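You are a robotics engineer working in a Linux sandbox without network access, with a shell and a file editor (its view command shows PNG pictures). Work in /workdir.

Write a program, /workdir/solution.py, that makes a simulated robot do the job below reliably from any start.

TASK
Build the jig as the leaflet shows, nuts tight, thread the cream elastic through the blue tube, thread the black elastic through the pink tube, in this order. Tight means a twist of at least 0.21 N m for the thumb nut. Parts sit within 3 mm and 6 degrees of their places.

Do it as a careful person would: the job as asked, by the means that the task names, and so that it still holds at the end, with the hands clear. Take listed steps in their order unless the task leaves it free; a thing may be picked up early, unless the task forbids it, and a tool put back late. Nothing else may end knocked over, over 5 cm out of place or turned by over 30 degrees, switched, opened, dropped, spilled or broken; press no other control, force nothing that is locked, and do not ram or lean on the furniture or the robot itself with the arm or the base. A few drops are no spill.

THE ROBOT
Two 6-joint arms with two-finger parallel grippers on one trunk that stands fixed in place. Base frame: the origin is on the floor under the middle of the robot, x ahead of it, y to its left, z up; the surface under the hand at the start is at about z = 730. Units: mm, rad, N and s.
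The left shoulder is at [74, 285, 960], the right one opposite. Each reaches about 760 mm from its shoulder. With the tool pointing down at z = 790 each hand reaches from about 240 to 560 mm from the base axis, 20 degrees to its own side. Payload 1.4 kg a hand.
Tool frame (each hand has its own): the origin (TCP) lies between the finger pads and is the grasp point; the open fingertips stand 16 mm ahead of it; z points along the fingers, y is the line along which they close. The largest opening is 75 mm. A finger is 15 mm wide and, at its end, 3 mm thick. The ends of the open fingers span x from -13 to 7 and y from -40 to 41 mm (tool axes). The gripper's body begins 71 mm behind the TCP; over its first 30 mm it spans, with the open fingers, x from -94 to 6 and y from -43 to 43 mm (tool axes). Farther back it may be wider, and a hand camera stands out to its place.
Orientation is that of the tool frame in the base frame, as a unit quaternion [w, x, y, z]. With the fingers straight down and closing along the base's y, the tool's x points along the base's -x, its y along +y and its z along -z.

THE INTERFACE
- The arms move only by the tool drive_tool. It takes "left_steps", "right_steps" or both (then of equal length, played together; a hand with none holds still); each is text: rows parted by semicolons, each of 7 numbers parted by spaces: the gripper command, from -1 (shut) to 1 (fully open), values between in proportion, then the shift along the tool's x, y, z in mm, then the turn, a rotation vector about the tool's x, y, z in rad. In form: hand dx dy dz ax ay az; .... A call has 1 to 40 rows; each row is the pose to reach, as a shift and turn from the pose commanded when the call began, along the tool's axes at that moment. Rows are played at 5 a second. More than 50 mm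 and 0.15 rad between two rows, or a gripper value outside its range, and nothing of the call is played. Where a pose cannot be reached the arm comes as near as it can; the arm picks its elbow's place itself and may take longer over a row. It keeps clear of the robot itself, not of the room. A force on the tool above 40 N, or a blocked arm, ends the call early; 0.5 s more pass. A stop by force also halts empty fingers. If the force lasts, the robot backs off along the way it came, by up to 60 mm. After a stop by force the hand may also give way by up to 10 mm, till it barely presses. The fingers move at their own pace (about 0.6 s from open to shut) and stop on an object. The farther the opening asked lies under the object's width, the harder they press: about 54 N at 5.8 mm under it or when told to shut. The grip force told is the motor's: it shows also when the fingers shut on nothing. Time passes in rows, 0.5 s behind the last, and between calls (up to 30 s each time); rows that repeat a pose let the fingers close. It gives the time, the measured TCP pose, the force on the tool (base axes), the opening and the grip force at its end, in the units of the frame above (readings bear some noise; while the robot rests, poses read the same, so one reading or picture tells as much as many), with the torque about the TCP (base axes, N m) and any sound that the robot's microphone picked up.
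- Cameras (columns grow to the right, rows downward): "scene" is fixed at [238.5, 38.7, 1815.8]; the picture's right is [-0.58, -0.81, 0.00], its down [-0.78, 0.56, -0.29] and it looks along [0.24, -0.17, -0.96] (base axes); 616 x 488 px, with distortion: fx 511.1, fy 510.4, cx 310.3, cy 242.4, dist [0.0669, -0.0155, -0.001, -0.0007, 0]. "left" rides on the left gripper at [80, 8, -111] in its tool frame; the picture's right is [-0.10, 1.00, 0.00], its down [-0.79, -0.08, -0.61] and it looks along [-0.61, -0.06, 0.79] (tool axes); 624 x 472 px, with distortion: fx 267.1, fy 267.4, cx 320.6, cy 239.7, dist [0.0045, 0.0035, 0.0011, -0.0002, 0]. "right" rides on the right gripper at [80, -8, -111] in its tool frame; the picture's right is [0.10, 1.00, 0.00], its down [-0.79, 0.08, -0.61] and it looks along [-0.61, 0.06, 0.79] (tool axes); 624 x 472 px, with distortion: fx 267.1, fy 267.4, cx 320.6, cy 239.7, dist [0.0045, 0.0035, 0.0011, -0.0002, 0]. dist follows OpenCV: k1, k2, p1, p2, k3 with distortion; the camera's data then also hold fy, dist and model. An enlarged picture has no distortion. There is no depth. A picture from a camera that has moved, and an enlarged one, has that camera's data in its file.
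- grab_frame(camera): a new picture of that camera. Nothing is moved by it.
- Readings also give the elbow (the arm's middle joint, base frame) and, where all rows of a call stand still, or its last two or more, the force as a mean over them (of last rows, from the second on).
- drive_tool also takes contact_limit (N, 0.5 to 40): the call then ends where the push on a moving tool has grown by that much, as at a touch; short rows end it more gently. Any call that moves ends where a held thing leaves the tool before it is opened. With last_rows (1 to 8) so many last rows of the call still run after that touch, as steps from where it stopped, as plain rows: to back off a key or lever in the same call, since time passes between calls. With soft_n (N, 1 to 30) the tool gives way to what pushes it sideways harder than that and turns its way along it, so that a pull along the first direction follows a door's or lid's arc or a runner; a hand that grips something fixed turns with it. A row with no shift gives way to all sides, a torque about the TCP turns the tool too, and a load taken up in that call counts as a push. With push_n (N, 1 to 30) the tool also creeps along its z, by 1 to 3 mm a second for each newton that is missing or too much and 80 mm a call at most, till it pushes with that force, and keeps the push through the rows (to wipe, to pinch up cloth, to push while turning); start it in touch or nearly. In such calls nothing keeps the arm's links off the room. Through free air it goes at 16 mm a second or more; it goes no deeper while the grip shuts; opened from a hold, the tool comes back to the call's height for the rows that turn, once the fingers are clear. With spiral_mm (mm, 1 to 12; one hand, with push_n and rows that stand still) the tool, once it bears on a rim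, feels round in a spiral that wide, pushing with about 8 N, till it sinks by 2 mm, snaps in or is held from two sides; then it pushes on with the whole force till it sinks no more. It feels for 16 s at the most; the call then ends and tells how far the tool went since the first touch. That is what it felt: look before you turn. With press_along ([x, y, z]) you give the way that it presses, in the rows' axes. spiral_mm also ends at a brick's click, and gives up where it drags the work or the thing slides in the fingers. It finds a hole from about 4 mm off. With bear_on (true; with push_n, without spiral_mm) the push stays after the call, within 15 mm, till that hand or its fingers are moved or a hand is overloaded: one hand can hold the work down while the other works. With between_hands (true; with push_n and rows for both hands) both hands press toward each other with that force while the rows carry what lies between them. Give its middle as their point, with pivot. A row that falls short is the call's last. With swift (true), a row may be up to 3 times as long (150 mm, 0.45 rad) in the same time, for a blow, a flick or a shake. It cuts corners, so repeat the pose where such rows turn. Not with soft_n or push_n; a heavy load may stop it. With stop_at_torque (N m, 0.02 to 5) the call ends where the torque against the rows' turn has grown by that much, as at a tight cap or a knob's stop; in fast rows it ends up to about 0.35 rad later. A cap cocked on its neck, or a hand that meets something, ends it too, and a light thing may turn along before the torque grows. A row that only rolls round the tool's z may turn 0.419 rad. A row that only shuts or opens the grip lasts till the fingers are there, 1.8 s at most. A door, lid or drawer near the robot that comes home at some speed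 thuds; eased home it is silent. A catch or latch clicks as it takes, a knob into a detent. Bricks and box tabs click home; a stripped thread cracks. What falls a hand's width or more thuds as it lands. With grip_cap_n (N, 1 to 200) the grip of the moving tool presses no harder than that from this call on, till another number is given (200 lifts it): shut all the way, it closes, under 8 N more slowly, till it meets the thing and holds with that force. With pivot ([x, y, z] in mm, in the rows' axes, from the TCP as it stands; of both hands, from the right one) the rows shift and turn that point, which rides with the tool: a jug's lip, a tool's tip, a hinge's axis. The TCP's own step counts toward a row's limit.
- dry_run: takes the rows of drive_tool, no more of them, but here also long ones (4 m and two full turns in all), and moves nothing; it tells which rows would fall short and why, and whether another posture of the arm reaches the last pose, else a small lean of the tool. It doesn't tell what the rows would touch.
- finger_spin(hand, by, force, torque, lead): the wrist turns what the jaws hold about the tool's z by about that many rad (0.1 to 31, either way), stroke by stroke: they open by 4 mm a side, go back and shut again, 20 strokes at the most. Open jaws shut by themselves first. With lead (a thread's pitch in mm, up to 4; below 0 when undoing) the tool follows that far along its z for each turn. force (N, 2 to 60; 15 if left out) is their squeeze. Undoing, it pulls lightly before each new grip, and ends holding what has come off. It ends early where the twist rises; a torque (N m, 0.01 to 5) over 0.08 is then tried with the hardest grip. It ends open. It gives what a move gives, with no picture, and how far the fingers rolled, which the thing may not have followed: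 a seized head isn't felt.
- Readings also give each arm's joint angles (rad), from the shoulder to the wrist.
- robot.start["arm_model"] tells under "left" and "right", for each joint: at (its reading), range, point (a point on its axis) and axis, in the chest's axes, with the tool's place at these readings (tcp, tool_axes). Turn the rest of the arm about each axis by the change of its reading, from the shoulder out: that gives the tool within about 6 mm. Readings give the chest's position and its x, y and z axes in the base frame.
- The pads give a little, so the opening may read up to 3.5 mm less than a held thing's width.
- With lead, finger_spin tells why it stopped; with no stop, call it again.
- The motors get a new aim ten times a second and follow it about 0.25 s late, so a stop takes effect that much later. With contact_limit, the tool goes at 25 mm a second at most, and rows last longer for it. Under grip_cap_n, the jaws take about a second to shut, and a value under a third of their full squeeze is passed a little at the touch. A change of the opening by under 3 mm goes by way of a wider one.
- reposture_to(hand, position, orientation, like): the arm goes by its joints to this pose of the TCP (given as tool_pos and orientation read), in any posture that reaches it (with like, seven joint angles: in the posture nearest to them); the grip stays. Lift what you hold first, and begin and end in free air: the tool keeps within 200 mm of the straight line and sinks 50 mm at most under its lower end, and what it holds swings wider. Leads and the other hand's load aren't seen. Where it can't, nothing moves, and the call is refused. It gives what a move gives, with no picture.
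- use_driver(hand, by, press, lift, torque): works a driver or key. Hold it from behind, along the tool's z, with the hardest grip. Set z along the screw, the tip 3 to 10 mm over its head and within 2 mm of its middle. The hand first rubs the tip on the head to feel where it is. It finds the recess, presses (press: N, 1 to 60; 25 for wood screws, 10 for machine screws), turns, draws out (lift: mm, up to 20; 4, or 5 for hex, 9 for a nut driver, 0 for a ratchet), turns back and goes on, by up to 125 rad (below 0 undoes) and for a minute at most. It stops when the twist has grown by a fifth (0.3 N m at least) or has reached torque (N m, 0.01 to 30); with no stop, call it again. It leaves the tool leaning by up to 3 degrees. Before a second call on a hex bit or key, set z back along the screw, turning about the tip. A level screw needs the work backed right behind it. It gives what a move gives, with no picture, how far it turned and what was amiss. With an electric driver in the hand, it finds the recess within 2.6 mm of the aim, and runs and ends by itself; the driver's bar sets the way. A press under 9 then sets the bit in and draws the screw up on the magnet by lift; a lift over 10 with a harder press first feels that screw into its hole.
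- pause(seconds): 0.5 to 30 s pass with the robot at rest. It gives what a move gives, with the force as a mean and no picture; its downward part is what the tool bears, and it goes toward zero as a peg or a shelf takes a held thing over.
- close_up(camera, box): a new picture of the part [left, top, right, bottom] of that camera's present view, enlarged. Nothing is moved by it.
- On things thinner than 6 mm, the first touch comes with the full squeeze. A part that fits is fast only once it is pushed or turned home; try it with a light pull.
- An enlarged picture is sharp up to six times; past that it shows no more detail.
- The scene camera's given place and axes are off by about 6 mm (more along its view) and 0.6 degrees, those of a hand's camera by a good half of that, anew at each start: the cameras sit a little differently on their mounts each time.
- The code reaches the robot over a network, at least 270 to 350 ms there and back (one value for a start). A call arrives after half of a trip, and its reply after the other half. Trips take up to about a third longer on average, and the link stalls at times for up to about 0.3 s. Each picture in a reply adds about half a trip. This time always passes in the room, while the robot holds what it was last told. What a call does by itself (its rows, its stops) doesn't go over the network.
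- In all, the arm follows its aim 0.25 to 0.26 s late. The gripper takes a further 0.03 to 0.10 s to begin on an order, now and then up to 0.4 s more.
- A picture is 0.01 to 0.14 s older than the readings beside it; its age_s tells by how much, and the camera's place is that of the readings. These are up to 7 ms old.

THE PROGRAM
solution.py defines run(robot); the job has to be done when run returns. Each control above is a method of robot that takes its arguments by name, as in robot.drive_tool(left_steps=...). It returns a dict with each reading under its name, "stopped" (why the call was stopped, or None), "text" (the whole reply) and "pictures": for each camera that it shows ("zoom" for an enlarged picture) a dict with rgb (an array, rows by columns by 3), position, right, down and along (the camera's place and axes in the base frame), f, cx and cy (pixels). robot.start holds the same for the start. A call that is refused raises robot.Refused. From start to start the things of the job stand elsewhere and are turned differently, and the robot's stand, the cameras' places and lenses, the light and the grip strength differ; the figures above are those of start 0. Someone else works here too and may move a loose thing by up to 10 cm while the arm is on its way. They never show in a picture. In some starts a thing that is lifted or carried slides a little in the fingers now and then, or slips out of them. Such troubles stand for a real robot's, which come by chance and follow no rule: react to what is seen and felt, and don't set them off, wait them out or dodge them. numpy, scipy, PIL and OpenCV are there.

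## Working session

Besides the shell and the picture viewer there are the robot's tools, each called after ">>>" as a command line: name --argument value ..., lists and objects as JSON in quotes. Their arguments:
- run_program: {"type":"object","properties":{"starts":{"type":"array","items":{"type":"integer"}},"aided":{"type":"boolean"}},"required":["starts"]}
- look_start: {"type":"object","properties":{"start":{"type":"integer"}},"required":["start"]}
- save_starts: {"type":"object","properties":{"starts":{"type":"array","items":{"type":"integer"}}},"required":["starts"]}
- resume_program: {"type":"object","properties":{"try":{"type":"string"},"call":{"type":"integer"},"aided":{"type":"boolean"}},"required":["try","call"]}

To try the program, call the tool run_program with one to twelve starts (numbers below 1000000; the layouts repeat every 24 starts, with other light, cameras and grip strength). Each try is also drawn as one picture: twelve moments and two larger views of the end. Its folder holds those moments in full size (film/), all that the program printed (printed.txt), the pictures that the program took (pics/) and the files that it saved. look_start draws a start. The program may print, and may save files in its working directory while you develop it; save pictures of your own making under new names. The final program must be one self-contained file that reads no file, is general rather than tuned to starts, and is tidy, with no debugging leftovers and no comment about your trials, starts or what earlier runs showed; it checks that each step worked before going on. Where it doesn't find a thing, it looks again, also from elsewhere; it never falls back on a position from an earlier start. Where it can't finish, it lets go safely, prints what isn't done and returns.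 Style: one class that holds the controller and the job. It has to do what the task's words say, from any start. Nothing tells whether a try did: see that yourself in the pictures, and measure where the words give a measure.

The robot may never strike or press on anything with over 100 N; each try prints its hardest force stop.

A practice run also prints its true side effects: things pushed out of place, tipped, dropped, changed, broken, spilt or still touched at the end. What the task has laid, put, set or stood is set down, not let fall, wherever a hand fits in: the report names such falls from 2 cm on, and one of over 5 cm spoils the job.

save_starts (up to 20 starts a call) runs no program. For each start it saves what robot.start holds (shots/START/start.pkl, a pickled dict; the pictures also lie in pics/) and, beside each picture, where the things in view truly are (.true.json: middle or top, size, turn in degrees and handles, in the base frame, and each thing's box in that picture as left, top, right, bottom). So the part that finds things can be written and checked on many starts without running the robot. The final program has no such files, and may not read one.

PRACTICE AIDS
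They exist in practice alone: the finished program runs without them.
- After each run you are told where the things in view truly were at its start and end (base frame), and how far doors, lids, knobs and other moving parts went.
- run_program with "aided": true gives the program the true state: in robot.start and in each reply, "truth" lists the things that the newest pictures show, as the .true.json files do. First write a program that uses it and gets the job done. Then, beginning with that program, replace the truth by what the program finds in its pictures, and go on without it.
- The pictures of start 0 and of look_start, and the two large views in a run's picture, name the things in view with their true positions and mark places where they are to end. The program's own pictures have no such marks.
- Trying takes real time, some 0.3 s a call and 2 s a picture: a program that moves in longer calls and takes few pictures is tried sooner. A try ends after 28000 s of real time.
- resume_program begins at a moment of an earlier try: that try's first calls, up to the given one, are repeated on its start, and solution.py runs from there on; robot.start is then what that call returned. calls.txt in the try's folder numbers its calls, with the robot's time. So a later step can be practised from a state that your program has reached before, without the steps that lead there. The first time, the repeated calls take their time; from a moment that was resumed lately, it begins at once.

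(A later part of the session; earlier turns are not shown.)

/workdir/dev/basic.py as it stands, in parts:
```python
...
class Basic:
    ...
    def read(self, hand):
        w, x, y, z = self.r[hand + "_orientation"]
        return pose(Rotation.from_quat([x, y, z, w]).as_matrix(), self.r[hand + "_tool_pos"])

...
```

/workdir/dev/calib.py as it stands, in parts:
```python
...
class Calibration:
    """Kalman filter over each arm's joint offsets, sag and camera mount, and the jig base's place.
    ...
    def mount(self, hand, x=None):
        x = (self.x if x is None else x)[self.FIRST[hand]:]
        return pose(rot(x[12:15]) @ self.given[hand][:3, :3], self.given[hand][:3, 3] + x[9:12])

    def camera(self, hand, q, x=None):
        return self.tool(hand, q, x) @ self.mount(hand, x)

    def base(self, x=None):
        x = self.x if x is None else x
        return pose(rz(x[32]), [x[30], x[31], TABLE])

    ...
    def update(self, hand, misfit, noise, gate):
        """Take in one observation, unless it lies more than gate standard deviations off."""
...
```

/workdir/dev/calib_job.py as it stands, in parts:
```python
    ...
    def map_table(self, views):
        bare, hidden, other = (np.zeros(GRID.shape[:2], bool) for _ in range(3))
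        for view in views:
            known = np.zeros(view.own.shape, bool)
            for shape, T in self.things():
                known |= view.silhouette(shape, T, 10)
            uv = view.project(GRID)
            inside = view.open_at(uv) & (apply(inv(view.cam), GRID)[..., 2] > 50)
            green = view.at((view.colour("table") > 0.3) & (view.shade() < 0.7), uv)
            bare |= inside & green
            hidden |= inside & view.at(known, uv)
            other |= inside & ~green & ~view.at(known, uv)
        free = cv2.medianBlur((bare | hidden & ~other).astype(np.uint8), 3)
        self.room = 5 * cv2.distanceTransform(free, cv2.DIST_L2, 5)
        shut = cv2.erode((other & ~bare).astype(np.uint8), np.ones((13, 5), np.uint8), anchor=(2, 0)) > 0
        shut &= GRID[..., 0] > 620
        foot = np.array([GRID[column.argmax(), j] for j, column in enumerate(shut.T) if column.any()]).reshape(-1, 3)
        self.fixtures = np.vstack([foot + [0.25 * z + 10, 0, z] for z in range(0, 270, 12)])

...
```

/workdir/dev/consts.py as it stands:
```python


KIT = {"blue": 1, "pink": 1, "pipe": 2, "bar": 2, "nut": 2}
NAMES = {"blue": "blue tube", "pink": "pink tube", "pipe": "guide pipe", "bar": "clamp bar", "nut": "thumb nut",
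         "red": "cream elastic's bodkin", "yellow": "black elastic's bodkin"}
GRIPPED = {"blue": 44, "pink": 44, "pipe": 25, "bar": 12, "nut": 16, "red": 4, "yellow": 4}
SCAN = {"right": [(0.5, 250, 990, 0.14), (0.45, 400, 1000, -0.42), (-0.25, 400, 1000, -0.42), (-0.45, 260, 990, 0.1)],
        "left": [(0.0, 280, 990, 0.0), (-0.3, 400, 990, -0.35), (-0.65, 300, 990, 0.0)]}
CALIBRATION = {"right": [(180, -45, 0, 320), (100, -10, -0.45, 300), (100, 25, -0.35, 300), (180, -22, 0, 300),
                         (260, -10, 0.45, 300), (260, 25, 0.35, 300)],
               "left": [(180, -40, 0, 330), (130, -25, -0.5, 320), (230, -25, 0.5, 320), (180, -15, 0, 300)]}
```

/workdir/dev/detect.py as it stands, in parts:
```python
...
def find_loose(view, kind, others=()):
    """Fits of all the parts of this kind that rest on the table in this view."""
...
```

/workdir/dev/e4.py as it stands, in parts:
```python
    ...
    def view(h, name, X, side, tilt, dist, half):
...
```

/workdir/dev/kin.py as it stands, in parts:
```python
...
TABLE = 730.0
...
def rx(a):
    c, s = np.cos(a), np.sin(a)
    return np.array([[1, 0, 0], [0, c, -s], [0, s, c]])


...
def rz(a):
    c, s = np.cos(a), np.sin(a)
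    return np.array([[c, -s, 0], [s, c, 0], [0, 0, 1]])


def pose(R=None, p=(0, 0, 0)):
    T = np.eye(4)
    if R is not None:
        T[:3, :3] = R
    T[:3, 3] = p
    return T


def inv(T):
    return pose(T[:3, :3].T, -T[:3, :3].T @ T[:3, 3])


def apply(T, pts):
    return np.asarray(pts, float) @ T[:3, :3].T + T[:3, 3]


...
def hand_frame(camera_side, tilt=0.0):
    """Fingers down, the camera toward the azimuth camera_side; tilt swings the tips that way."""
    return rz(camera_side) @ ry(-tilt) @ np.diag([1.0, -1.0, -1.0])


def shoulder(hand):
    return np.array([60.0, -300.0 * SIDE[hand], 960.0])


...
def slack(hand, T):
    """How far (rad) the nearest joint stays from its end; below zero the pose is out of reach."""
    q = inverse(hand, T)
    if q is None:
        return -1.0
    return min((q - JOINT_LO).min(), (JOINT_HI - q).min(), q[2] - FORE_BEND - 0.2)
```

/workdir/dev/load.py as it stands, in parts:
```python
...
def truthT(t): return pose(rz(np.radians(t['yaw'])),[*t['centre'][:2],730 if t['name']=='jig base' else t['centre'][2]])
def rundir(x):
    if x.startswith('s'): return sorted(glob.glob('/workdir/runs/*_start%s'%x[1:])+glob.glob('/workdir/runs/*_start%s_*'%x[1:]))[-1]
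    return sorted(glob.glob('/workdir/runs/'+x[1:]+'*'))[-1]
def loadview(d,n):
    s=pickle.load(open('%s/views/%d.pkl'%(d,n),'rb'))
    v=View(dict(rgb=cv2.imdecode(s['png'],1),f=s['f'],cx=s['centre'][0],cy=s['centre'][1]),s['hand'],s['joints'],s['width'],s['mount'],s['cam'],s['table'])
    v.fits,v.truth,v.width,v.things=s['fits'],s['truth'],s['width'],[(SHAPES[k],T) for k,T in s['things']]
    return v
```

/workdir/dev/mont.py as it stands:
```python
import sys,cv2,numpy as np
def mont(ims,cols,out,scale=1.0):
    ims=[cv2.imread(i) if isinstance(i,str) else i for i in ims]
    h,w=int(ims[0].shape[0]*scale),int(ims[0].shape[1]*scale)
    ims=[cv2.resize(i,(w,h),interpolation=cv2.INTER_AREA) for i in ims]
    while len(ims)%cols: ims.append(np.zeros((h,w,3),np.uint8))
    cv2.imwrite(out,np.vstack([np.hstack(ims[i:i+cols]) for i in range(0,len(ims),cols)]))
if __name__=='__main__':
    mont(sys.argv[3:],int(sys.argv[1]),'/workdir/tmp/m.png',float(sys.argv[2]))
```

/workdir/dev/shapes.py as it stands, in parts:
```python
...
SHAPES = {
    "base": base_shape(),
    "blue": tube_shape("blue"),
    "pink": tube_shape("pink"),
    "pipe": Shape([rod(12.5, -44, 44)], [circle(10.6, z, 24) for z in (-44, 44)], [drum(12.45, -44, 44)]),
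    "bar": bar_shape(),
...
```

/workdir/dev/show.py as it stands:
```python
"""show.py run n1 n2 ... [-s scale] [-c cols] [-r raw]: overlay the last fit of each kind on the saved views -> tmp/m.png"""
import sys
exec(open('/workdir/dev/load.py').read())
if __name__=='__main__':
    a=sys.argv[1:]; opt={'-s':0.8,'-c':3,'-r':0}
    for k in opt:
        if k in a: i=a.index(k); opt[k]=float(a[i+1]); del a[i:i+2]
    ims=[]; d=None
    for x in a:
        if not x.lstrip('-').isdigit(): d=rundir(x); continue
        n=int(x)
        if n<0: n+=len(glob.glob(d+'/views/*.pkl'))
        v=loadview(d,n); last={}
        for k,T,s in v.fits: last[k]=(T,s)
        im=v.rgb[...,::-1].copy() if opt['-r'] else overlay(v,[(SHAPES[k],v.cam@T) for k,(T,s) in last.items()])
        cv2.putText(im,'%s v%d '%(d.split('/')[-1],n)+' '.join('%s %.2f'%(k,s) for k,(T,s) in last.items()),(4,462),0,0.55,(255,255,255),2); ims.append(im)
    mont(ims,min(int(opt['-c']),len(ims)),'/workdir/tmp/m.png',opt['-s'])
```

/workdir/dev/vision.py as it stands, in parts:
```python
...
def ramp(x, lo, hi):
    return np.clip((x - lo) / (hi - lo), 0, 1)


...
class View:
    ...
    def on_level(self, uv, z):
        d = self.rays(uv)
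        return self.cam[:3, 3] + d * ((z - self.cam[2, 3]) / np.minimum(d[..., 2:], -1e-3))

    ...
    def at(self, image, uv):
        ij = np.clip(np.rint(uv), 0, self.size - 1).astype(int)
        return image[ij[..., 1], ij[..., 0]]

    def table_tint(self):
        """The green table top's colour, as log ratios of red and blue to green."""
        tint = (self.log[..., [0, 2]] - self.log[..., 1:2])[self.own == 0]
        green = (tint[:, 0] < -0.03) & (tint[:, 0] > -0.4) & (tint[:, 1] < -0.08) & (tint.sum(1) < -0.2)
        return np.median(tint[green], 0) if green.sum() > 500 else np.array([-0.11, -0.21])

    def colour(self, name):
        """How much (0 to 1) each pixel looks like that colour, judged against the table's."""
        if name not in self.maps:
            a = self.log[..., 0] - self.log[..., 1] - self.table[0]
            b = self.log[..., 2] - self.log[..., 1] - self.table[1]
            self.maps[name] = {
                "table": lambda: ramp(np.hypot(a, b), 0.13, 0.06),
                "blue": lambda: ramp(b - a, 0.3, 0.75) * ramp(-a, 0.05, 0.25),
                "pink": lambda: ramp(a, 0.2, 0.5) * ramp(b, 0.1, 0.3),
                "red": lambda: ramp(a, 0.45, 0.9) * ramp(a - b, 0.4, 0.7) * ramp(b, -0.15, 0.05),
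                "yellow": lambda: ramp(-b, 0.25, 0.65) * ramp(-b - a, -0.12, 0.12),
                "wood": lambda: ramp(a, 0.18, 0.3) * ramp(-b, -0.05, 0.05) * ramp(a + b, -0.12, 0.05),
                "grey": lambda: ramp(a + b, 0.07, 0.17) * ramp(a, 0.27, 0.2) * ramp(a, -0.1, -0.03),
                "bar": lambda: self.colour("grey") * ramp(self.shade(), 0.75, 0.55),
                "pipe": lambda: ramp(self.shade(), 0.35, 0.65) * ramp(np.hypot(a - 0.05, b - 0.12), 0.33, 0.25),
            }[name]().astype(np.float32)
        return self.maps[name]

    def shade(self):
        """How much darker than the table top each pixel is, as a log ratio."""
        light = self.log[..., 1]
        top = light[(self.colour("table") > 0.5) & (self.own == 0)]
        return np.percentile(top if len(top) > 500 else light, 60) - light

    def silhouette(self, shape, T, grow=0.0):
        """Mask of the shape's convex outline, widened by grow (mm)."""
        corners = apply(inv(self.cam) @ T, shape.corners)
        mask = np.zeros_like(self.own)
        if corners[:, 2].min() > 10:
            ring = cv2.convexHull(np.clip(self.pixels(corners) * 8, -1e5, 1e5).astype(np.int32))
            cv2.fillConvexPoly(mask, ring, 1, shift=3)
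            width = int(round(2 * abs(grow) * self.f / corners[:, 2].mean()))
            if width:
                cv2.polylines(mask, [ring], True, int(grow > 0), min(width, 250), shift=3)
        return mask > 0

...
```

>>> run_program --starts '[1,5,8]'

```text
start 1: the program ran to its end; ended at 61 s after 23 calls; force stops 0; side effects: none; picture: runs/011_start1/film.png
truly, at the start (base frame, mm): jig base middle [516.0, -152.0, 782.0], turned 83.0 degrees; bunched blue tube middle [399.0, -437.0, 754.0], turned 166.0 degrees; guide pipe middle [517.0, -313.0, 774.0], turned 157.0 degrees; clamp bar middle [705.0, -375.0, 736.0], turned -150.0 degrees; bunched pink tube middle [432.0, -343.0, 754.0], turned -30.0 degrees; guide pipe middle [417.0, -574.0, 774.0], turned -44.0 degrees; clamp bar middle [594.0, -488.0, 736.0], turned -68.0 degrees; thumb nut middle [682.0, -133.0, 738.0], turned 172.0 degrees; thumb nut middle [608.0, -302.0, 738.0], turned 50.0 degrees; cream elastic middle [421.0, 253.0, 732.0]; blue tube top [399.0, -437.0, 754.0], turned 166.0 degrees; black elastic middle [600.0, 189.0, 732.0]; pink tube top [432.0, -343.0, 754.0], turned -30.0 degrees; bodkin middle [410.0, 115.0, 732.0], turned -85.0 degrees; bodkin middle [559.0, 56.0, 732.0], turned -98.0 degrees
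truly, at the end (base frame, mm): jig base middle [516.0, -152.0, 782.0], turned 83.0 degrees; bunched blue tube middle [399.0, -437.0, 754.0], turned 166.0 degrees; guide pipe middle [517.0, -313.0, 774.0], turned 157.0 degrees; clamp bar middle [705.0, -375.0, 736.0], turned -150.0 degrees; bunched pink tube middle [432.0, -343.0, 754.0], turned -30.0 degrees; guide pipe middle [417.0, -574.0, 774.0], turned -44.0 degrees; clamp bar middle [594.0, -488.0, 736.0], turned -68.0 degrees; thumb nut middle [682.0, -133.0, 738.0], turned 172.0 degrees; thumb nut middle [608.0, -302.0, 738.0], turned 50.0 degrees; cream elastic middle [421.0, 253.0, 732.0]; blue tube top [399.0, -437.0, 754.0], turned 166.0 degrees; black elastic middle [600.0, 189.0, 732.0]; pink tube top [432.0, -343.0, 754.0], turned -30.0 degrees; bodkin middle [410.0, 115.0, 732.0], turned -85.0 degrees; bodkin middle [559.0, 56.0, 732.0], turned -98.0 degrees

start 5: the program ran to its end; ended at 62 s after 23 calls; force stops 0; side effects: none; picture: runs/011_start5/film.png
truly, at the start (base frame, mm): jig base middle [427.0, -220.0, 782.0], turned -75.0 degrees; bunched blue tube middle [574.0, -617.0, 754.0], turned -112.0 degrees; guide pipe middle [694.0, -333.0, 774.0], turned 129.0 degrees; clamp bar middle [398.0, -519.0, 736.0], turned -58.0 degrees; bunched pink tube middle [692.0, -494.0, 754.0], turned 137.0 degrees; guide pipe middle [469.0, -359.0, 774.0], turned 56.0 degrees; clamp bar middle [272.0, -274.0, 736.0], turned -1.0 degrees; thumb nut middle [309.0, -404.0, 738.0], turned -157.0 degrees; thumb nut middle [365.0, -403.0, 738.0], turned 163.0 degrees; cream elastic middle [385.0, 185.0, 732.0]; blue tube top [574.0, -617.0, 754.0], turned -112.0 degrees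; black elastic middle [514.0, 168.0, 732.0]; pink tube top [692.0, -494.0, 754.0], turned 137.0 degrees; bodkin middle [367.0, 47.0, 732.0], turned -87.0 degrees; bodkin middle [501.0, 30.0, 732.0], turned -88.0 degrees
truly, at the end (base frame, mm): jig base middle [427.0, -220.0, 782.0], turned -75.0 degrees; bunched blue tube middle [574.0, -617.0, 754.0], turned -112.0 degrees; guide pipe middle [694.0, -333.0, 774.0], turned 129.0 degrees; clamp bar middle [398.0, -519.0, 736.0], turned -58.0 degrees; bunched pink tube middle [692.0, -494.0, 754.0], turned 137.0 degrees; guide pipe middle [469.0, -359.0, 774.0], turned 56.0 degrees; clamp bar middle [272.0, -274.0, 736.0], turned -1.0 degrees; thumb nut middle [309.0, -404.0, 738.0], turned -157.0 degrees; thumb nut middle [365.0, -403.0, 738.0], turned 163.0 degrees; cream elastic middle [385.0, 185.0, 732.0]; blue tube top [574.0, -617.0, 754.0], turned -112.0 degrees; black elastic middle [514.0, 168.0, 732.0]; pink tube top [692.0, -494.0, 754.0], turned 137.0 degrees

start 8: the program ran to its end; ended at 61 s after 23 calls; force stops 0; side effects: none; picture: runs/011_start8/film.png
truly, at the start (base frame, mm): jig base middle [614.0, -125.0, 782.0], turned -104.0 degrees; bunched blue tube middle [437.0, -118.0, 754.0], turned 146.0 degrees; guide pipe middle [628.0, -408.0, 774.0], turned 103.0 degrees; clamp bar middle [582.0, -588.0, 736.0], turned 117.0 degrees; bunched pink tube middle [441.0, -300.0, 754.0], turned -121.0 degrees; guide pipe middle [367.0, -331.0, 774.0], turned 112.0 degrees; clamp bar middle [413.0, -497.0, 736.0], turned 120.0 degrees; thumb nut middle [529.0, -474.0, 738.0], turned 167.0 degrees; thumb nut middle [506.0, -404.0, 738.0], turned 148.0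 degrees; cream elastic middle [478.0, 211.0, 732.0]; blue tube top [437.0, -118.0, 754.0], turned 146.0 degrees; black elastic middle [649.0, 171.0, 732.0]; pink tube top [441.0, -300.0, 754.0], turned -121.0 degrees; bodkin middle [410.0, 90.0, 732.0], turned -110.0 degrees; kettle base middle [-82.0, -720.0, 871.0], turned 180.0 degrees; kettle middle [-114.0, -720.0, 974.0], turned 180.0 degrees
truly, at the end (base frame, mm): jig base middle [614.0, -125.0, 782.0], turned -104.0 degrees; bunched blue tube middle [437.0, -118.0, 754.0], turned 146.0 degrees; guide pipe middle [628.0, -408.0, 774.0], turned 103.0 degrees; clamp bar middle [582.0, -588.0, 736.0], turned 117.0 degrees; bunched pink tube middle [441.0, -300.0, 754.0], turned -121.0 degrees; guide pipe middle [367.0, -331.0, 774.0], turned 112.0 degrees; clamp bar middle [413.0, -497.0, 736.0], turned 120.0 degrees; thumb nut middle [529.0, -474.0, 738.0], turned 167.0 degrees; thumb nut middle [506.0, -404.0, 738.0], turned 148.0 degrees; cream elastic middle [478.0, 211.0, 732.0]; blue tube top [437.0, -118.0, 754.0], turned 146.0 degrees; black elastic middle [649.0, 171.0, 732.0]; pink tube top [441.0, -300.0, 754.0], turned -121.0 degrees; bodkin middle [410.0, 90.0, 732.0], turned -110.0 degrees; bodkin middle [583.0, 49.0, 732.0], turned -109.0 degrees
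```

```bash
cd /workdir; ls runs | tail -3; cat runs/011_start1/log.txt | cut -c1-220; for s in 5 8; do tail -8 runs/011_start$s/log.txt | cut -c1-200; done
```

```text
011_start1
011_start5
011_start8
   0.0 #0  survey
   0.0 #0   park left
   3.2 #1    travel left [294.1 413.1 990.0|z 0.00 0.00 -1.00] off [-1.8  1.6  0. ] 1.1deg F [1.9 1.6 0.8] w 75.00 -> None cpu 0.1
   3.2 #1   scan right
   5.5 #2    travel right [279.4 -419.9 990.0|z -0.12 0.07 -0.99] off [ 1.4  1.5 -0.4] 0.4deg F [-2.1  0.9 -0.9] w 0.10 -> None cpu 0.0
   5.5 #3    look right v0 zoom 1.0 cpu 0.1
   8.3 #4    travel right [420.2 -474.0 1000.0|z 0.37 -0.18 -0.91] off [-1.8 -0.7 -1.1] 0.4deg F [-1.7  0.4 -1.2] w 0.10 -> None cpu 0.0
   8.3 #5    look right v1 zoom 1.0 cpu 0.0
  11.8 #6    travel right [447.6 -201.0 1000.0|z 0.40 0.10 -0.91] off [-0.3  1.9 -1.1] 0.7deg F [-1.3 -0.8 -0.3] w 0.10 -> None cpu 0.0
  11.8 #7    look right v2 zoom 1.0 cpu 0.0
  14.6 #8    travel right [294.1 -186.9 990.0|z -0.09 -0.04 -1.00] off [-1.2 -3.  -0.3] 0.7deg F [ 3.4 -0.1  2.1] w 0.10 -> None cpu 0.0
  14.6 #9    look right v3 zoom 1.0 cpu 0.0
  14.6 #9   scan -> (v0,v1,v2,v3)
  14.6 #9   locate_base (v0,v3,v2,v1)
  14.6 #9    base_in v0 -> [-0.   0.  -0.4 -0.  -0.  -0. ] fit(0.83 n463 c1.00 [505.4 -159.7 710.3|z 0.03 0.03 1.00]) cpu 0.4
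  14.6 #9   take_stock (v0,v1,v2,v3)
  14.6 #9    map_table (v0,v1,v2,v3)
  14.6 #9   calibrate right
  24.6 #10    travel right [385.4 -187.5 918.8|z 0.67 0.23 -0.71] off [0.2 0.7 2.3] 0.2deg F [1.4 0.4 0.1] w 0.10 -> None cpu 0.1
  24.6 #11    look right v4 zoom 2.3 cpu 0.0
  24.6 #11    base_in v4 1.00 -> [ 0.9 -1.6  1.8 -0.2 -0.3 -0.1] fit(0.83 n455 c1.00 [527.2 -151.5 735.2|z -0.01 0.00 1.00]) cpu 1.5
  30.5 #12    travel right [447.4 -175.9 931.5|z 0.46 0.07 -0.89] off [-0.6  1.  -1.1] 0.3deg F [-2.7 -0.5 -1.3] w 0.10 -> None cpu 0.1
  30.5 #13    look right v5 zoom 2.2 cpu 0.0
  30.5 #13    base_in v5 1.00 -> [-0.6 -0.   0.  -0.  -0.  -0. ] fit(0.74 n406 c0.96 [518.2 -152.6 728.9|z -0.00 -0.00 1.00]) cpu 1.4
  34.9 #14    travel right [509.1 -256.7 913.3|z 0.11 0.51 -0.85] off [ 0.1 -4.3  0.9] 1.0deg F [-3.5  0.9 -0.6] w 0.10 -> None cpu 0.1
  34.9 #15    look right v6 zoom 2.1 cpu 0.0
  34.9 #15    base_in v6 1.00 -> [ 0.7  1.4  0.3  0.1 -0.1  0.2] fit(0.85 n423 c0.99 [517.1 -146.9 730.9|z 0.00 -0.00 1.00]) cpu 1.3
  41.4 #16    travel right [470.3 -161.8 941.6|z 0.36 0.12 -0.93] off [0.6 1.5 0.3] 0.5deg F [3.7 1.5 0.2] w 0.10 -> None cpu 0.2
  41.4 #17    look right v7 zoom 2.5 cpu 0.0
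  41.4 #17    base_in v7 0.40 -> [ 1.6 -0.6  0.7 -0.2  0.1  0.2] fit(0.74 n457 c0.95 [520.1 -145.5 731.3|z -0.01 0.00 1.00]) cpu 0.6
  46.3 #18    travel right [438.4 -168.9 929.3|z 0.41 0.22 -0.89] off [ 0.5 -0.8 -0.2] 0.4deg F [2.1 1.3 0.4] w 0.10 -> None cpu 0.1
  46.3 #19    look right v8 zoom 2.4 cpu 0.0
  46.3 #19    base_in v8 0.40 -> [ 2.4  0.3  0.9  0.1 -0.3  0.3] fit(0.82 n477 c1.00 [518.0 -142.6 731.2|z 0.00 -0.01 1.00]) cpu 0.6
  50.1 #20    travel right [440.6 -68.3 911.6|z 0.40 -0.34 -0.85] off [-2.5  3.6  1.6] 0.8deg F [-2.  -2.6 -0.2] w 0.10 -> None cpu 0.1
  50.1 #21    look right v9 zoom 2.3 cpu 0.0
  50.1 #21    base_in v9 0.40 -> [ 0.1  0.5  0.8  0.1 -0.1 -0.1] fit(0.86 n420 c1.00 [517.5 -147.3 731.3|z 0.00 -0.00 1.00]) cpu 0.5
  50.1 #21   calibrate -> 1.92
  50.1 #21   take_stock (v0,v1,v2,v3)
  50.1 #21    map_table (v0,v1,v2,v3)
  50.1 #21   find_tips right
  60.0 #22    travel right [346.6 -211.3 900.0|z -0.28 -0.09 -0.96] off [ 0.1 -1.3 -0.4] 0.5deg F [ 2.7  0.9 -0.8] w 75.00 -> None cpu 0.2
  60.0 #23    look right v10 zoom 2.8 cpu 0.0
  60.0 #23  CHECKPOINT survey 23
  60.0 #23  tips [ 2.4 -5.2 19.1] [ 6.4 -1.  13.6]
  60.0 #23  fix 635.00
  60.0 #23  END cpu 19 blue@403,-434 pink@434,-339 pipe@522,-310 pipe@424,-573
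  60.0 #23  bar@598,-483 nut@608,-298 nut@684,-130
  60.0 #23  base [518.2 -146.9 730.0|z 0.00 0.00 1.00] 83.23 x [-0.  -0.2 -0.6  0.1 -1.6 -0.1] [ 2.5  4.4 -4.4]
  61.0 #22    travel right [333.9 -422.3 900.0|z -0.27 0.12 -0.96] off [-0.4 -2.9  0.9] 1.0deg F [-2.2  1.1 -0.2] w 75.00 -> None cpu 0.2
  61.0 #23    look right v10 zoom 2.7 cpu 0.0
  61.0 #23  CHECKPOINT survey 23
  61.0 #23  tips [ 4.1  0.8 15. ] [ 7. -1. 13.]
  61.0 #23  fix 635.00
  61.0 #23  END cpu 19 bar@375,-160
  61.0 #23 
  61.0 #23  base [423.5 -222.6 730.0|z 0.00 0.00 1.00] 285.46 x [-0.  -0.4 -0.2  1.3  0.5 -1.3] [ 1.4 -1.3 -0.2]
  60.2 #22    travel right [333.9 -177.7 900.0|z -0.27 -0.12 -0.96] off [ 0.4 -1.8 -1.2] 0.3deg F [2.1 1.8 0. ] w 74.30 -> None cpu 0.1
  60.2 #23    look right v10 zoom 2.6 cpu 0.0
  60.2 #23  CHECKPOINT survey 23
  60.2 #23  tips [ 7.4  0.8 10. ] [ 8.   1.2 14.2]
  60.2 #23  fix 635.00
  60.2 #23  END cpu 21 blue@416,-121 pink@420,-305 pipe@345,-336 pipe@610,-417
  60.2 #23  bar@391,-505 bar@559,-597 nut@507,-480 nut@483,-409
  60.2 #23  base [596.5 -132.3 730.0|z 0.00 0.00 1.00] 255.99 x [-0.6  0.9 -0.6  5.9  0.5 -3.2] [-1.6 -0.1  5. ]
```

```bash
cd /workdir; sed -i 's/^TIP = .*/TIP = np.array([6.8, 1.5, 13.5])/' dev/detect.py; python3 dev/show.py s5 0 1 2 s1 1 2 3 -r 1; python3 - <<'E'
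exec(open('/workdir/dev/load.py').read())
for s in ('s1','s5','s8'):
    d=rundir(s)
    print([loadview(d,n).table_tint() for n in range(4)])
E
```

```text
[array([-0.04, -0.23], dtype=float32), array([-0.04, -0.24], dtype=float32), array([-0.04, -0.24], dtype=float32), array([-0.04, -0.24], dtype=float32)]
[array([-0.11, -0.21]), array([-0.03, -0.22], dtype=float32), array([-0.11, -0.21]), array([-0.03, -0.18], dtype=float32)]
[array([-0.05, -0.21], dtype=float32), array([-0.06, -0.23], dtype=float32), array([-0.06, -0.23], dtype=float32), array([-0.06, -0.23], dtype=float32)]
```

View /workdir/tmp/m.png

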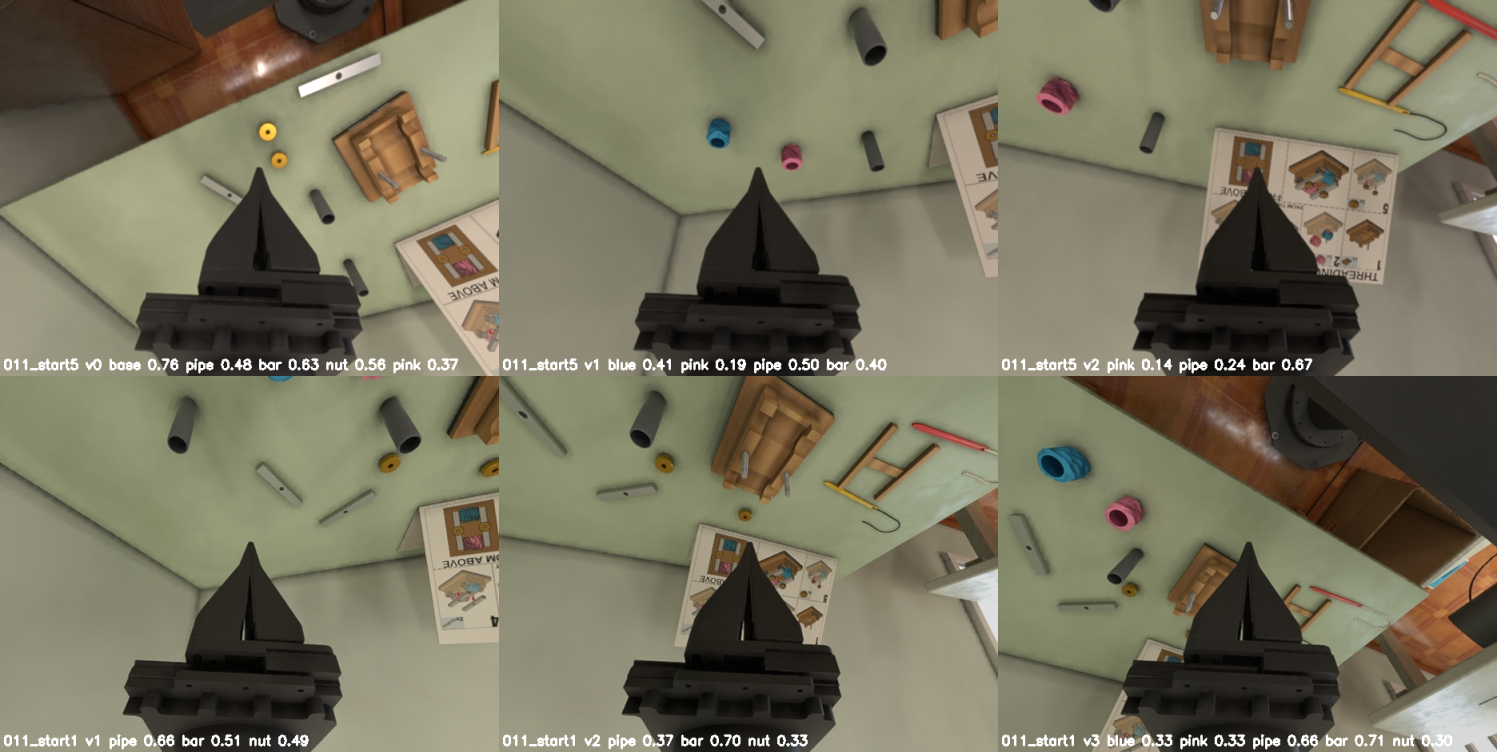

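```bash
cd /workdir; python3 - <<'E'
s=open('/workdir/dev/vision.py').read()
i=s.index('    def table_tint'); j=s.index('    def colour(self')
s=s[:i]+'''    def table_tint(self):
        """The table top's colour, as log ratios of red and blue to green."""
        uv = np.argwhere(self.own == 0)[::17, ::-1]
        spot = self.on_level(uv, TABLE)
        middle = (np.abs(spot[:, :2] - [460, -200]) < [190, 420]).all(1)
        tint = self.at(self.log[..., [0, 2]] - self.log[..., 1:2], uv[middle] if middle.sum() > 200 else uv)
        usual = np.median(tint, 0)
        for width in (0.15, 0.06):
            usual = np.median(tint[np.abs(tint - usual).max(1) < width], 0)
        return usual

'''+s[j:]
open('/workdir/dev/vision.py','w').write(s)
E
cat > tmp/a.py <<'E'
exec(open('/workdir/dev/load.py').read())
ims=[]
for s,n in (('s1',1),('s1',2),('s5',1),('s8',1)):
    v=loadview(rundir(s),n); v.table=v.table_tint(); print(v.table)
    a = v.log[..., 0] - v.log[..., 1] - v.table[0]; b = v.log[..., 2] - v.log[..., 1] - v.table[1]
    ims.append(np.clip(np.dstack([128+b*600,128-v.shade()*150,128+a*600]),0,255).astype(np.uint8)[:280])
    ims.append((np.dstack([v.colour('pipe'),v.colour('table')*.4,v.colour('bar')])*255).astype(np.uint8)[:280])
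mont(ims,2,'tmp/m.png',1)
E
python3 tmp/a.py
```

```text
[-0.03 -0.23]
[-0.04 -0.23]
[-0.01 -0.22]
[-0.05 -0.22]
```

View /workdir/tmp/m.png

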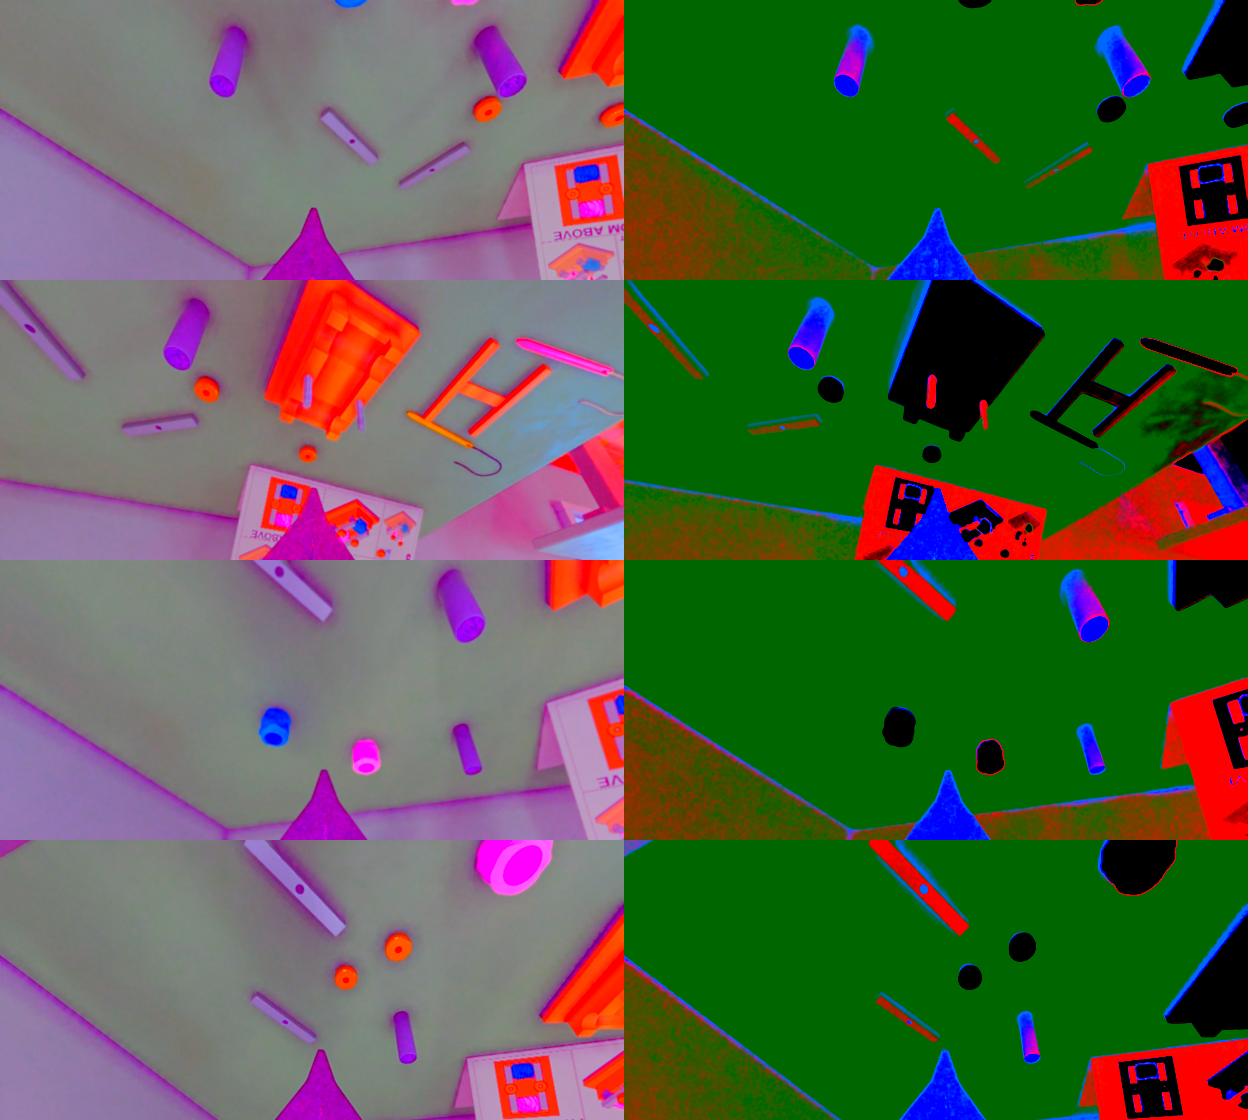

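```bash
cd /workdir; python3 - <<'E'
s=open('/workdir/dev/vision.py').read()
i=s.index('    def colour(self'); j=s.index('    def silhouette')
s=s[:i]+'''    def contrast(self):
        """Each pixel's red and blue tint and its darkness, as log ratios to the bare table around it."""
        if "contrast" not in self.maps:
            green = self.log[..., 1]
            raw = np.dstack([self.log[..., 0] - green, self.log[..., 2] - green, -green])
            small = raw[2::4, 2::4]
            bare = (self.own[2::4, 2::4] == 0) & (np.linalg.norm(small[..., :2] - self.table, axis=2) < 0.09)
            usual = np.r_[self.table, np.percentile(small[bare, 2] if bare.sum() > 30 else small[..., 2], 40)]
            depth = np.clip(self.cam[2, 3] - TABLE, 150, 400)
            weight = bare & (small[..., 2] < usual[2] + 0.45)
            for _ in range(2):
                sums = cv2.GaussianBlur(np.dstack([small * weight[..., None], weight]).astype(np.float32), (0, 0),
                                        min(7 * self.f / depth, 25))
                ground = ((sums[..., :3] + 0.03 * usual) / (sums[..., 3:] + 0.03)).astype(np.float32)
                weight = bare & (np.abs(small - ground) < [0.04, 0.04, 0.2]).all(2)
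            self.maps["contrast"] = (raw - cv2.resize(ground, tuple(self.size))).transpose(2, 0, 1)
        return self.maps["contrast"]

    def colour(self, name):
        """How much (0 to 1) each pixel looks like that colour or thing."""
        if name not in self.maps:
            a, b, dark = self.contrast()
            self.maps[name] = {
                "table": lambda: ramp(np.hypot(a, b), 0.11, 0.05) * ramp(dark, 0.8, 0.55),
                "blue": lambda: ramp(b - a, 0.3, 0.75) * ramp(-a, 0.05, 0.25),
                "pink": lambda: ramp(a, 0.2, 0.5) * ramp(b, 0.1, 0.3),
                "red": lambda: ramp(a, 0.45, 0.9) * ramp(a - b, 0.4, 0.7) * ramp(b, -0.15, 0.05),
                "yellow": lambda: ramp(-b, 0.25, 0.65) * ramp(-b - a, -0.12, 0.12),
                "wood": lambda: ramp(a, 0.18, 0.3) * ramp(-b, -0.05, 0.05) * ramp(a + b, -0.12, 0.05),
                "bar": lambda: ramp(b, 0.02, 0.07) * ramp(np.abs(a - 0.05), 0.18, 0.12) * ramp(dark, 0.8, 0.6),
                "pipe": lambda: ramp(dark + b, 0.35, 0.7) * ramp(np.hypot(a - 0.05, b - 0.12), 0.33, 0.25),
            }[name]().astype(np.float32)
        return self.maps[name]

'''+s[j:]
open('/workdir/dev/vision.py','w').write(s)
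s=open('/workdir/dev/calib_job.py').read()
s=s.replace('view.at((view.colour("table") > 0.3) & (view.shade() < 0.7), uv)','view.at(view.colour("table"), uv) > 0.3')
open('/workdir/dev/calib_job.py','w').write(s)
s=open('/workdir/dev/consts.py').read()
s=s.replace('[(0.5, 250, 990, 0.14), (0.45, 400, 1000, -0.42), (-0.25, 400, 1000, -0.42), (-0.45, 260, 990, 0.1)]','[(0.45, 270, 990, 0.03), (0.45, 400, 1000, -0.3), (-0.2, 400, 1000, -0.3), (-0.45, 280, 990, 0.03)]')
open('/workdir/dev/consts.py','w').write(s)
E
cat > dev/evaldet.py <<'E'
exec(open('/workdir/dev/load.py').read())
import json
NM={'blue':'bunched blue tube','pink':'bunched pink tube','pipe':'guide pipe','bar':'clamp bar','nut':'thumb nut'}
for a in sys.argv[1:]:
    d=rundir(a); st=pickle.load(open(sorted(glob.glob(d+'/state_*.pkl'),key=lambda x:int(x.split('_')[-1][:-4]))[0],'rb'))
    cal=Calibration.__new__(Calibration); cal.__dict__.update(st['cal'])
    L=int(d.split('start')[-1].split('_')[0])%24
    tr={(t['name'],tuple(t['centre'])):t for f in glob.glob(f'/workdir/shots/{L}/pics/*.true.json') for t in json.load(open(f))['things'] if 'centre' in t}.values()
    B=truthT([t for t in tr if t['name']=='jig base'][0]); W=cal.base()@inv(B)
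    if W[0,0]<0: W=cal.base()@pose(rz(np.pi))@inv(B); print('FLIPPED')
    res={}; tab=None; t0=time.time()
    for n in range(4):
        v=loadview(d,n); v.cam=cal.camera('right',v.joints); v.mount=cal.mount('right')
        v.table=tab=v.table_tint() if tab is None else tab
        for k in NM:
            for f in find_loose(v,k,[(SHAPES['base'],cal.base())]):
                c=[(np.linalg.norm(apply(W,t['centre'])-f.T[:3,3]),i) for i,t in enumerate(t for t in tr if t['name']==NM[k])]
                e,i=min(c); res.setdefault('%s%d'%(k,i) if e<30 else 'FALSE '+k+'@%d,%d'%tuple(f.T[:2,3]),[]).append('%.2f/%.0f%s'%(f.score,e if e<30 else n,'' if f.T[2,2]>.9 else 'LY'))
    print(d[-12:],len([k for k in res if 'FALSE' not in k]),'%.0fs'%(time.time()-t0),'; '.join(k+' '+' '.join(res[k]) for k in sorted(res)))
E
python3 dev/evaldet.py s1 s5 s8
```

```text
s/011_start1 8 5s FALSE bar@652,550 0.45/2; FALSE pipe@548,-298 0.77/0LY; FALSE pipe@549,-316 0.76/3LY; bar0 0.64/2 0.75/2 0.65/5; bar1 0.80/1 0.70/3 0.72/3; blue0 0.72/6LY 0.92/0; nut0 0.71/8 0.88/8 0.73/1; nut1 0.50/5 0.77/3 0.77/2 0.76/3; pink0 0.84/3 0.90/1; pipe0 0.79/1 0.86/3; pipe1 0.80/5
s/011_start5 8 6s FALSE bar@727,-344 0.47/3; FALSE bar@736,-351 0.46/2; FALSE pipe@716,-336 0.69/3LY; bar0 0.55/23 0.68/7 0.76/6; bar1 0.84/4 0.84/5; blue0 0.84/2; nut0 0.82/4 0.69/4; nut1 0.72/3 0.68/5; pink0 0.81/3LY 0.82/2 0.69/12; pipe0 0.68/2 0.70/4; pipe1 0.66/3 0.73/3 0.72/3
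s/011_start8 8 5s bar0 0.80/6; bar1 0.78/4 0.76/6; blue0 0.91/5 0.92/1; nut0 0.73/5 0.91/3 0.80/6; nut1 0.78/4 0.93/2 0.79/6; pink0 0.85/7 0.90/3 0.67/6LY 0.91/4; pipe0 0.83/3 0.86/2 0.84/4; pipe1 0.73/8 0.85/5
```

```bash
cd /workdir; cat > tmp/a.py <<'E'
exec(open('/workdir/dev/load.py').read())
R=np.radians
def keys(B):
    d=1 if B[1,0]<0 else -1; dr=0 if d>0 else np.pi
    near=np.pi/2 if (B[:2,1]@(shoulder('right')-B[:3,3])[:2])>0 else -np.pi/2
    K={}
    S=lambda h,Rr,p: slack(h,B@pose(Rr,p))
    K['pipe']=min(S('right',hand_frame(0,R(t)),[x,y,z]) for y in(-45,45) for x,z,t in((-118,80,25),(-57,66,25),(-50,54,0),(-85,110,0)))
    K['tube']=min(max(min(S('right',rx(-np.sign(y)*R(12))@hand_frame(a,R(35)),[0,y,z]) for z in (68,125)) for a in(0,np.pi)) for y in(-45,45))
    K['nut']=min(S('right',hand_frame(near+a,0),[x,0,135]) for x in(-34.5,34.5) for a in(-1,0,1))
    K['left']=max(min(S('left',hand_frame(dr+np.pi,R(t)),[-d*x,y,z]) for y in(-45,45) for x,z in((190,90),(50,68))) for t in (-20,-35,-45))
    K['pull']=max(min(S('right',hand_frame(dr+np.pi,R(t)),[d*x,y,z]) for y in(-45,45) for x,z in((62,120),(62,62),(270,62),(270,18))) for t in (0,-15))
    return K
for yaw in (80,95,110,125,140):
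  print('yaw',yaw,'/',yaw-180)
  for y in (-110,-140,-170,-200,-240,-280):
    print('  y',y,end=' ')
    for fl in (0,180):
      for x in range(320,500,20):
        K=keys(pose(rz(R(yaw-fl)),[x,y,730])); k=min(K,key=K.get)
        print(('%2d'%(K[k]*100) if K[k]>0 else '--')+k[:2],end=' ')
      print('|',end=' ')
    print()
E
python3 tmp/a.py
```

```text
yaw 80 / -100
  y -110 --pi --pi --pi --pi --pi --pi --pi  1pi --nu | --pi --pi --pi --pi --pi --pi --pi --pi --pi | 
  y -140 --pi --pi  0pi  3pi  5pi  6pi  8pi --le --le | --pi --pi --pi --pi --pi --pi --pi --pi --pi | 
  y -170  9pi 11pi 12pi 14pi 15pi 16pi --le --le --le |  1pi --pi --pi --pi --pi --pi --pi --pi --pi | 
  y -200 23pi 24pi 25pi 25pi 25pi --le --le --le --le | 14pi  7pi --pi --pi --pi --pi --pi --pi --pi | 
  y -240 43pi 42pi 34le  7le --le --le --le --le --le | 27pi 22pi 16pi  7le --le --pi --pi --pi --pi | 
  y -280 30le  4le --le --le --le --le --le --le --le | 30le  4le --le --le --le --le --pi --pi --pi | 
yaw 95 / -85
  y -110 18pi 21pi 23pi 26pi 27pi 29pi 27nu 18nu --nu | --pi --pi --pi --pi --pi --pi --pi --pi --pi | 
  y -140 30pi 32pi 34pi 35pi 37pi 37tu 29tu 19tu  6tu |  8pi  0pi --pi --pi --pi --pi --pi --pi --pi | 
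  y -170 43pi 44pi 45pi 44tu 38tu 32tu 24tu 15tu  1tu | 21pi 16pi 10pi  2pi --pi --pi --pi --pi --pi | 
  y -200 52pi 48tu 43tu 38tu 33tu 26tu 19tu  9tu --le | 32pi 28pi 24pi 18pi 11pi --pi --pi --pi --pi | 
  y -240 44tu 40tu 36tu 31tu 25tu 18tu  4le --le --le | 44pi 40tu 36tu 31tu 25tu 18tu  4le --le --pi | 
  y -280 37tu 34tu 30tu 26tu  5le --le --le --le --pi | 37tu 34tu 30tu 26tu  5le --le --le --le --le | 
yaw 110 / -70
  y -110 47tu 41tu 34tu 27tu 19tu  9tu --tu --tu --pi | 17pi 13pi  8pi  0pi --pi --pi --pi --pi --pi | 
  y -140 43tu 37tu 31tu 24tu 16tu  6tu --tu --pi --pi | 30pi 27pi 24pi 20pi 14pi  6pi --pi --pi --pi | 
  y -170 39tu 33tu 27tu 20tu 13tu  4tu --tu --pi --pi | 39tu 33tu 27tu 20tu 13tu  4tu --tu --pu --pi | 
  y -200 34tu 30tu 27tu 24tu 20tu 15tu  1pi --pi --pi | 34tu 30tu 27tu 24tu 20tu 15tu  9tu --pu --pu | 
  y -240 43tu 40pi 34pi 27pi 18pi  6pi --pi --pi --pi | 43tu 41tu 39tu 36tu 33tu 29tu --pu --pu --pu | 
  y -280 37pi 31pi 25pi 17pi  6pi --pi --pi --pi --pi | 45pi 52tu 50tu 47tu 38pu  3pu --pu --le --le | 
yaw 125 / -55
  y -110 25tu 21tu 18tu 16tu  2pi --pi --pi --pi --pi | 25tu 21tu 18tu 16tu 12tu --pu --pu --pu --tu | 
  y -140 32tu 31tu 26pi 16pi --pi --pi --pi --pi --pi | 32tu 31tu 29tu 27tu 19pu --pu --pu --pu --pu | 
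  y -170 38pi 31pi 23pi 12pi --pi --pi --pi --pi --pi | 41tu 40tu 39tu 37tu 15pu --pu --pu --pu --pu | 
  y -200 34pi 27pi 19pi  7pi --pi --pi --pi --pi --pi | 50tu 49tu 48tu 41pu  6pu --pu --pu --pu --pu | 
  y -240 29pi 21pi 12pi --pi --pi --pi --pi --pi --pi | 43pi 40pi 36pi 30pu --pu --pu --pu --pu --pu | 
  y -280 22pi 13pi  3pi --pi --pi --pi --pi --pi --pi | 27pi 23pi 20pi  9pu --pu --pu --pu --pu --pu | 
yaw 140 / -40
  y -110 21pi 10pi --pi --pi --pi --pi --pi --pi --pi | 43tu 43pu 11pu --pu --pu --pu --pu --pu --nu | 
  y -140 20pi  9pi --pi --pi --pi --pi --pi --pi --pi | 47pi 41pi 17pu --pu --pu --pu --pu --pu --pu | 
  y -170 19pi  8pi --pi --pi --pi --pi --pi --pi --pi | 39pi 33pi 19pu --pu --pu --pu --pu --pu --pu | 
  y -200 17pi  6pi --pi --pi --pi --pi --pi --pi --pi | 28pi 22pi 17pi --pu --pu --pu --pu --pu --pu | 
  y -240 13pi  2pi --pi --pi --pi --pi --pi --pi --pi | 11pi  6pi  2pi --pu --pu --pu --pu --pu --pu | 
  y -280  7pi --pi --pi --pi --pi --pi --pi --pi --pi | --pi --pi --pu --pu --pu --pu --pu --le --le | 
```

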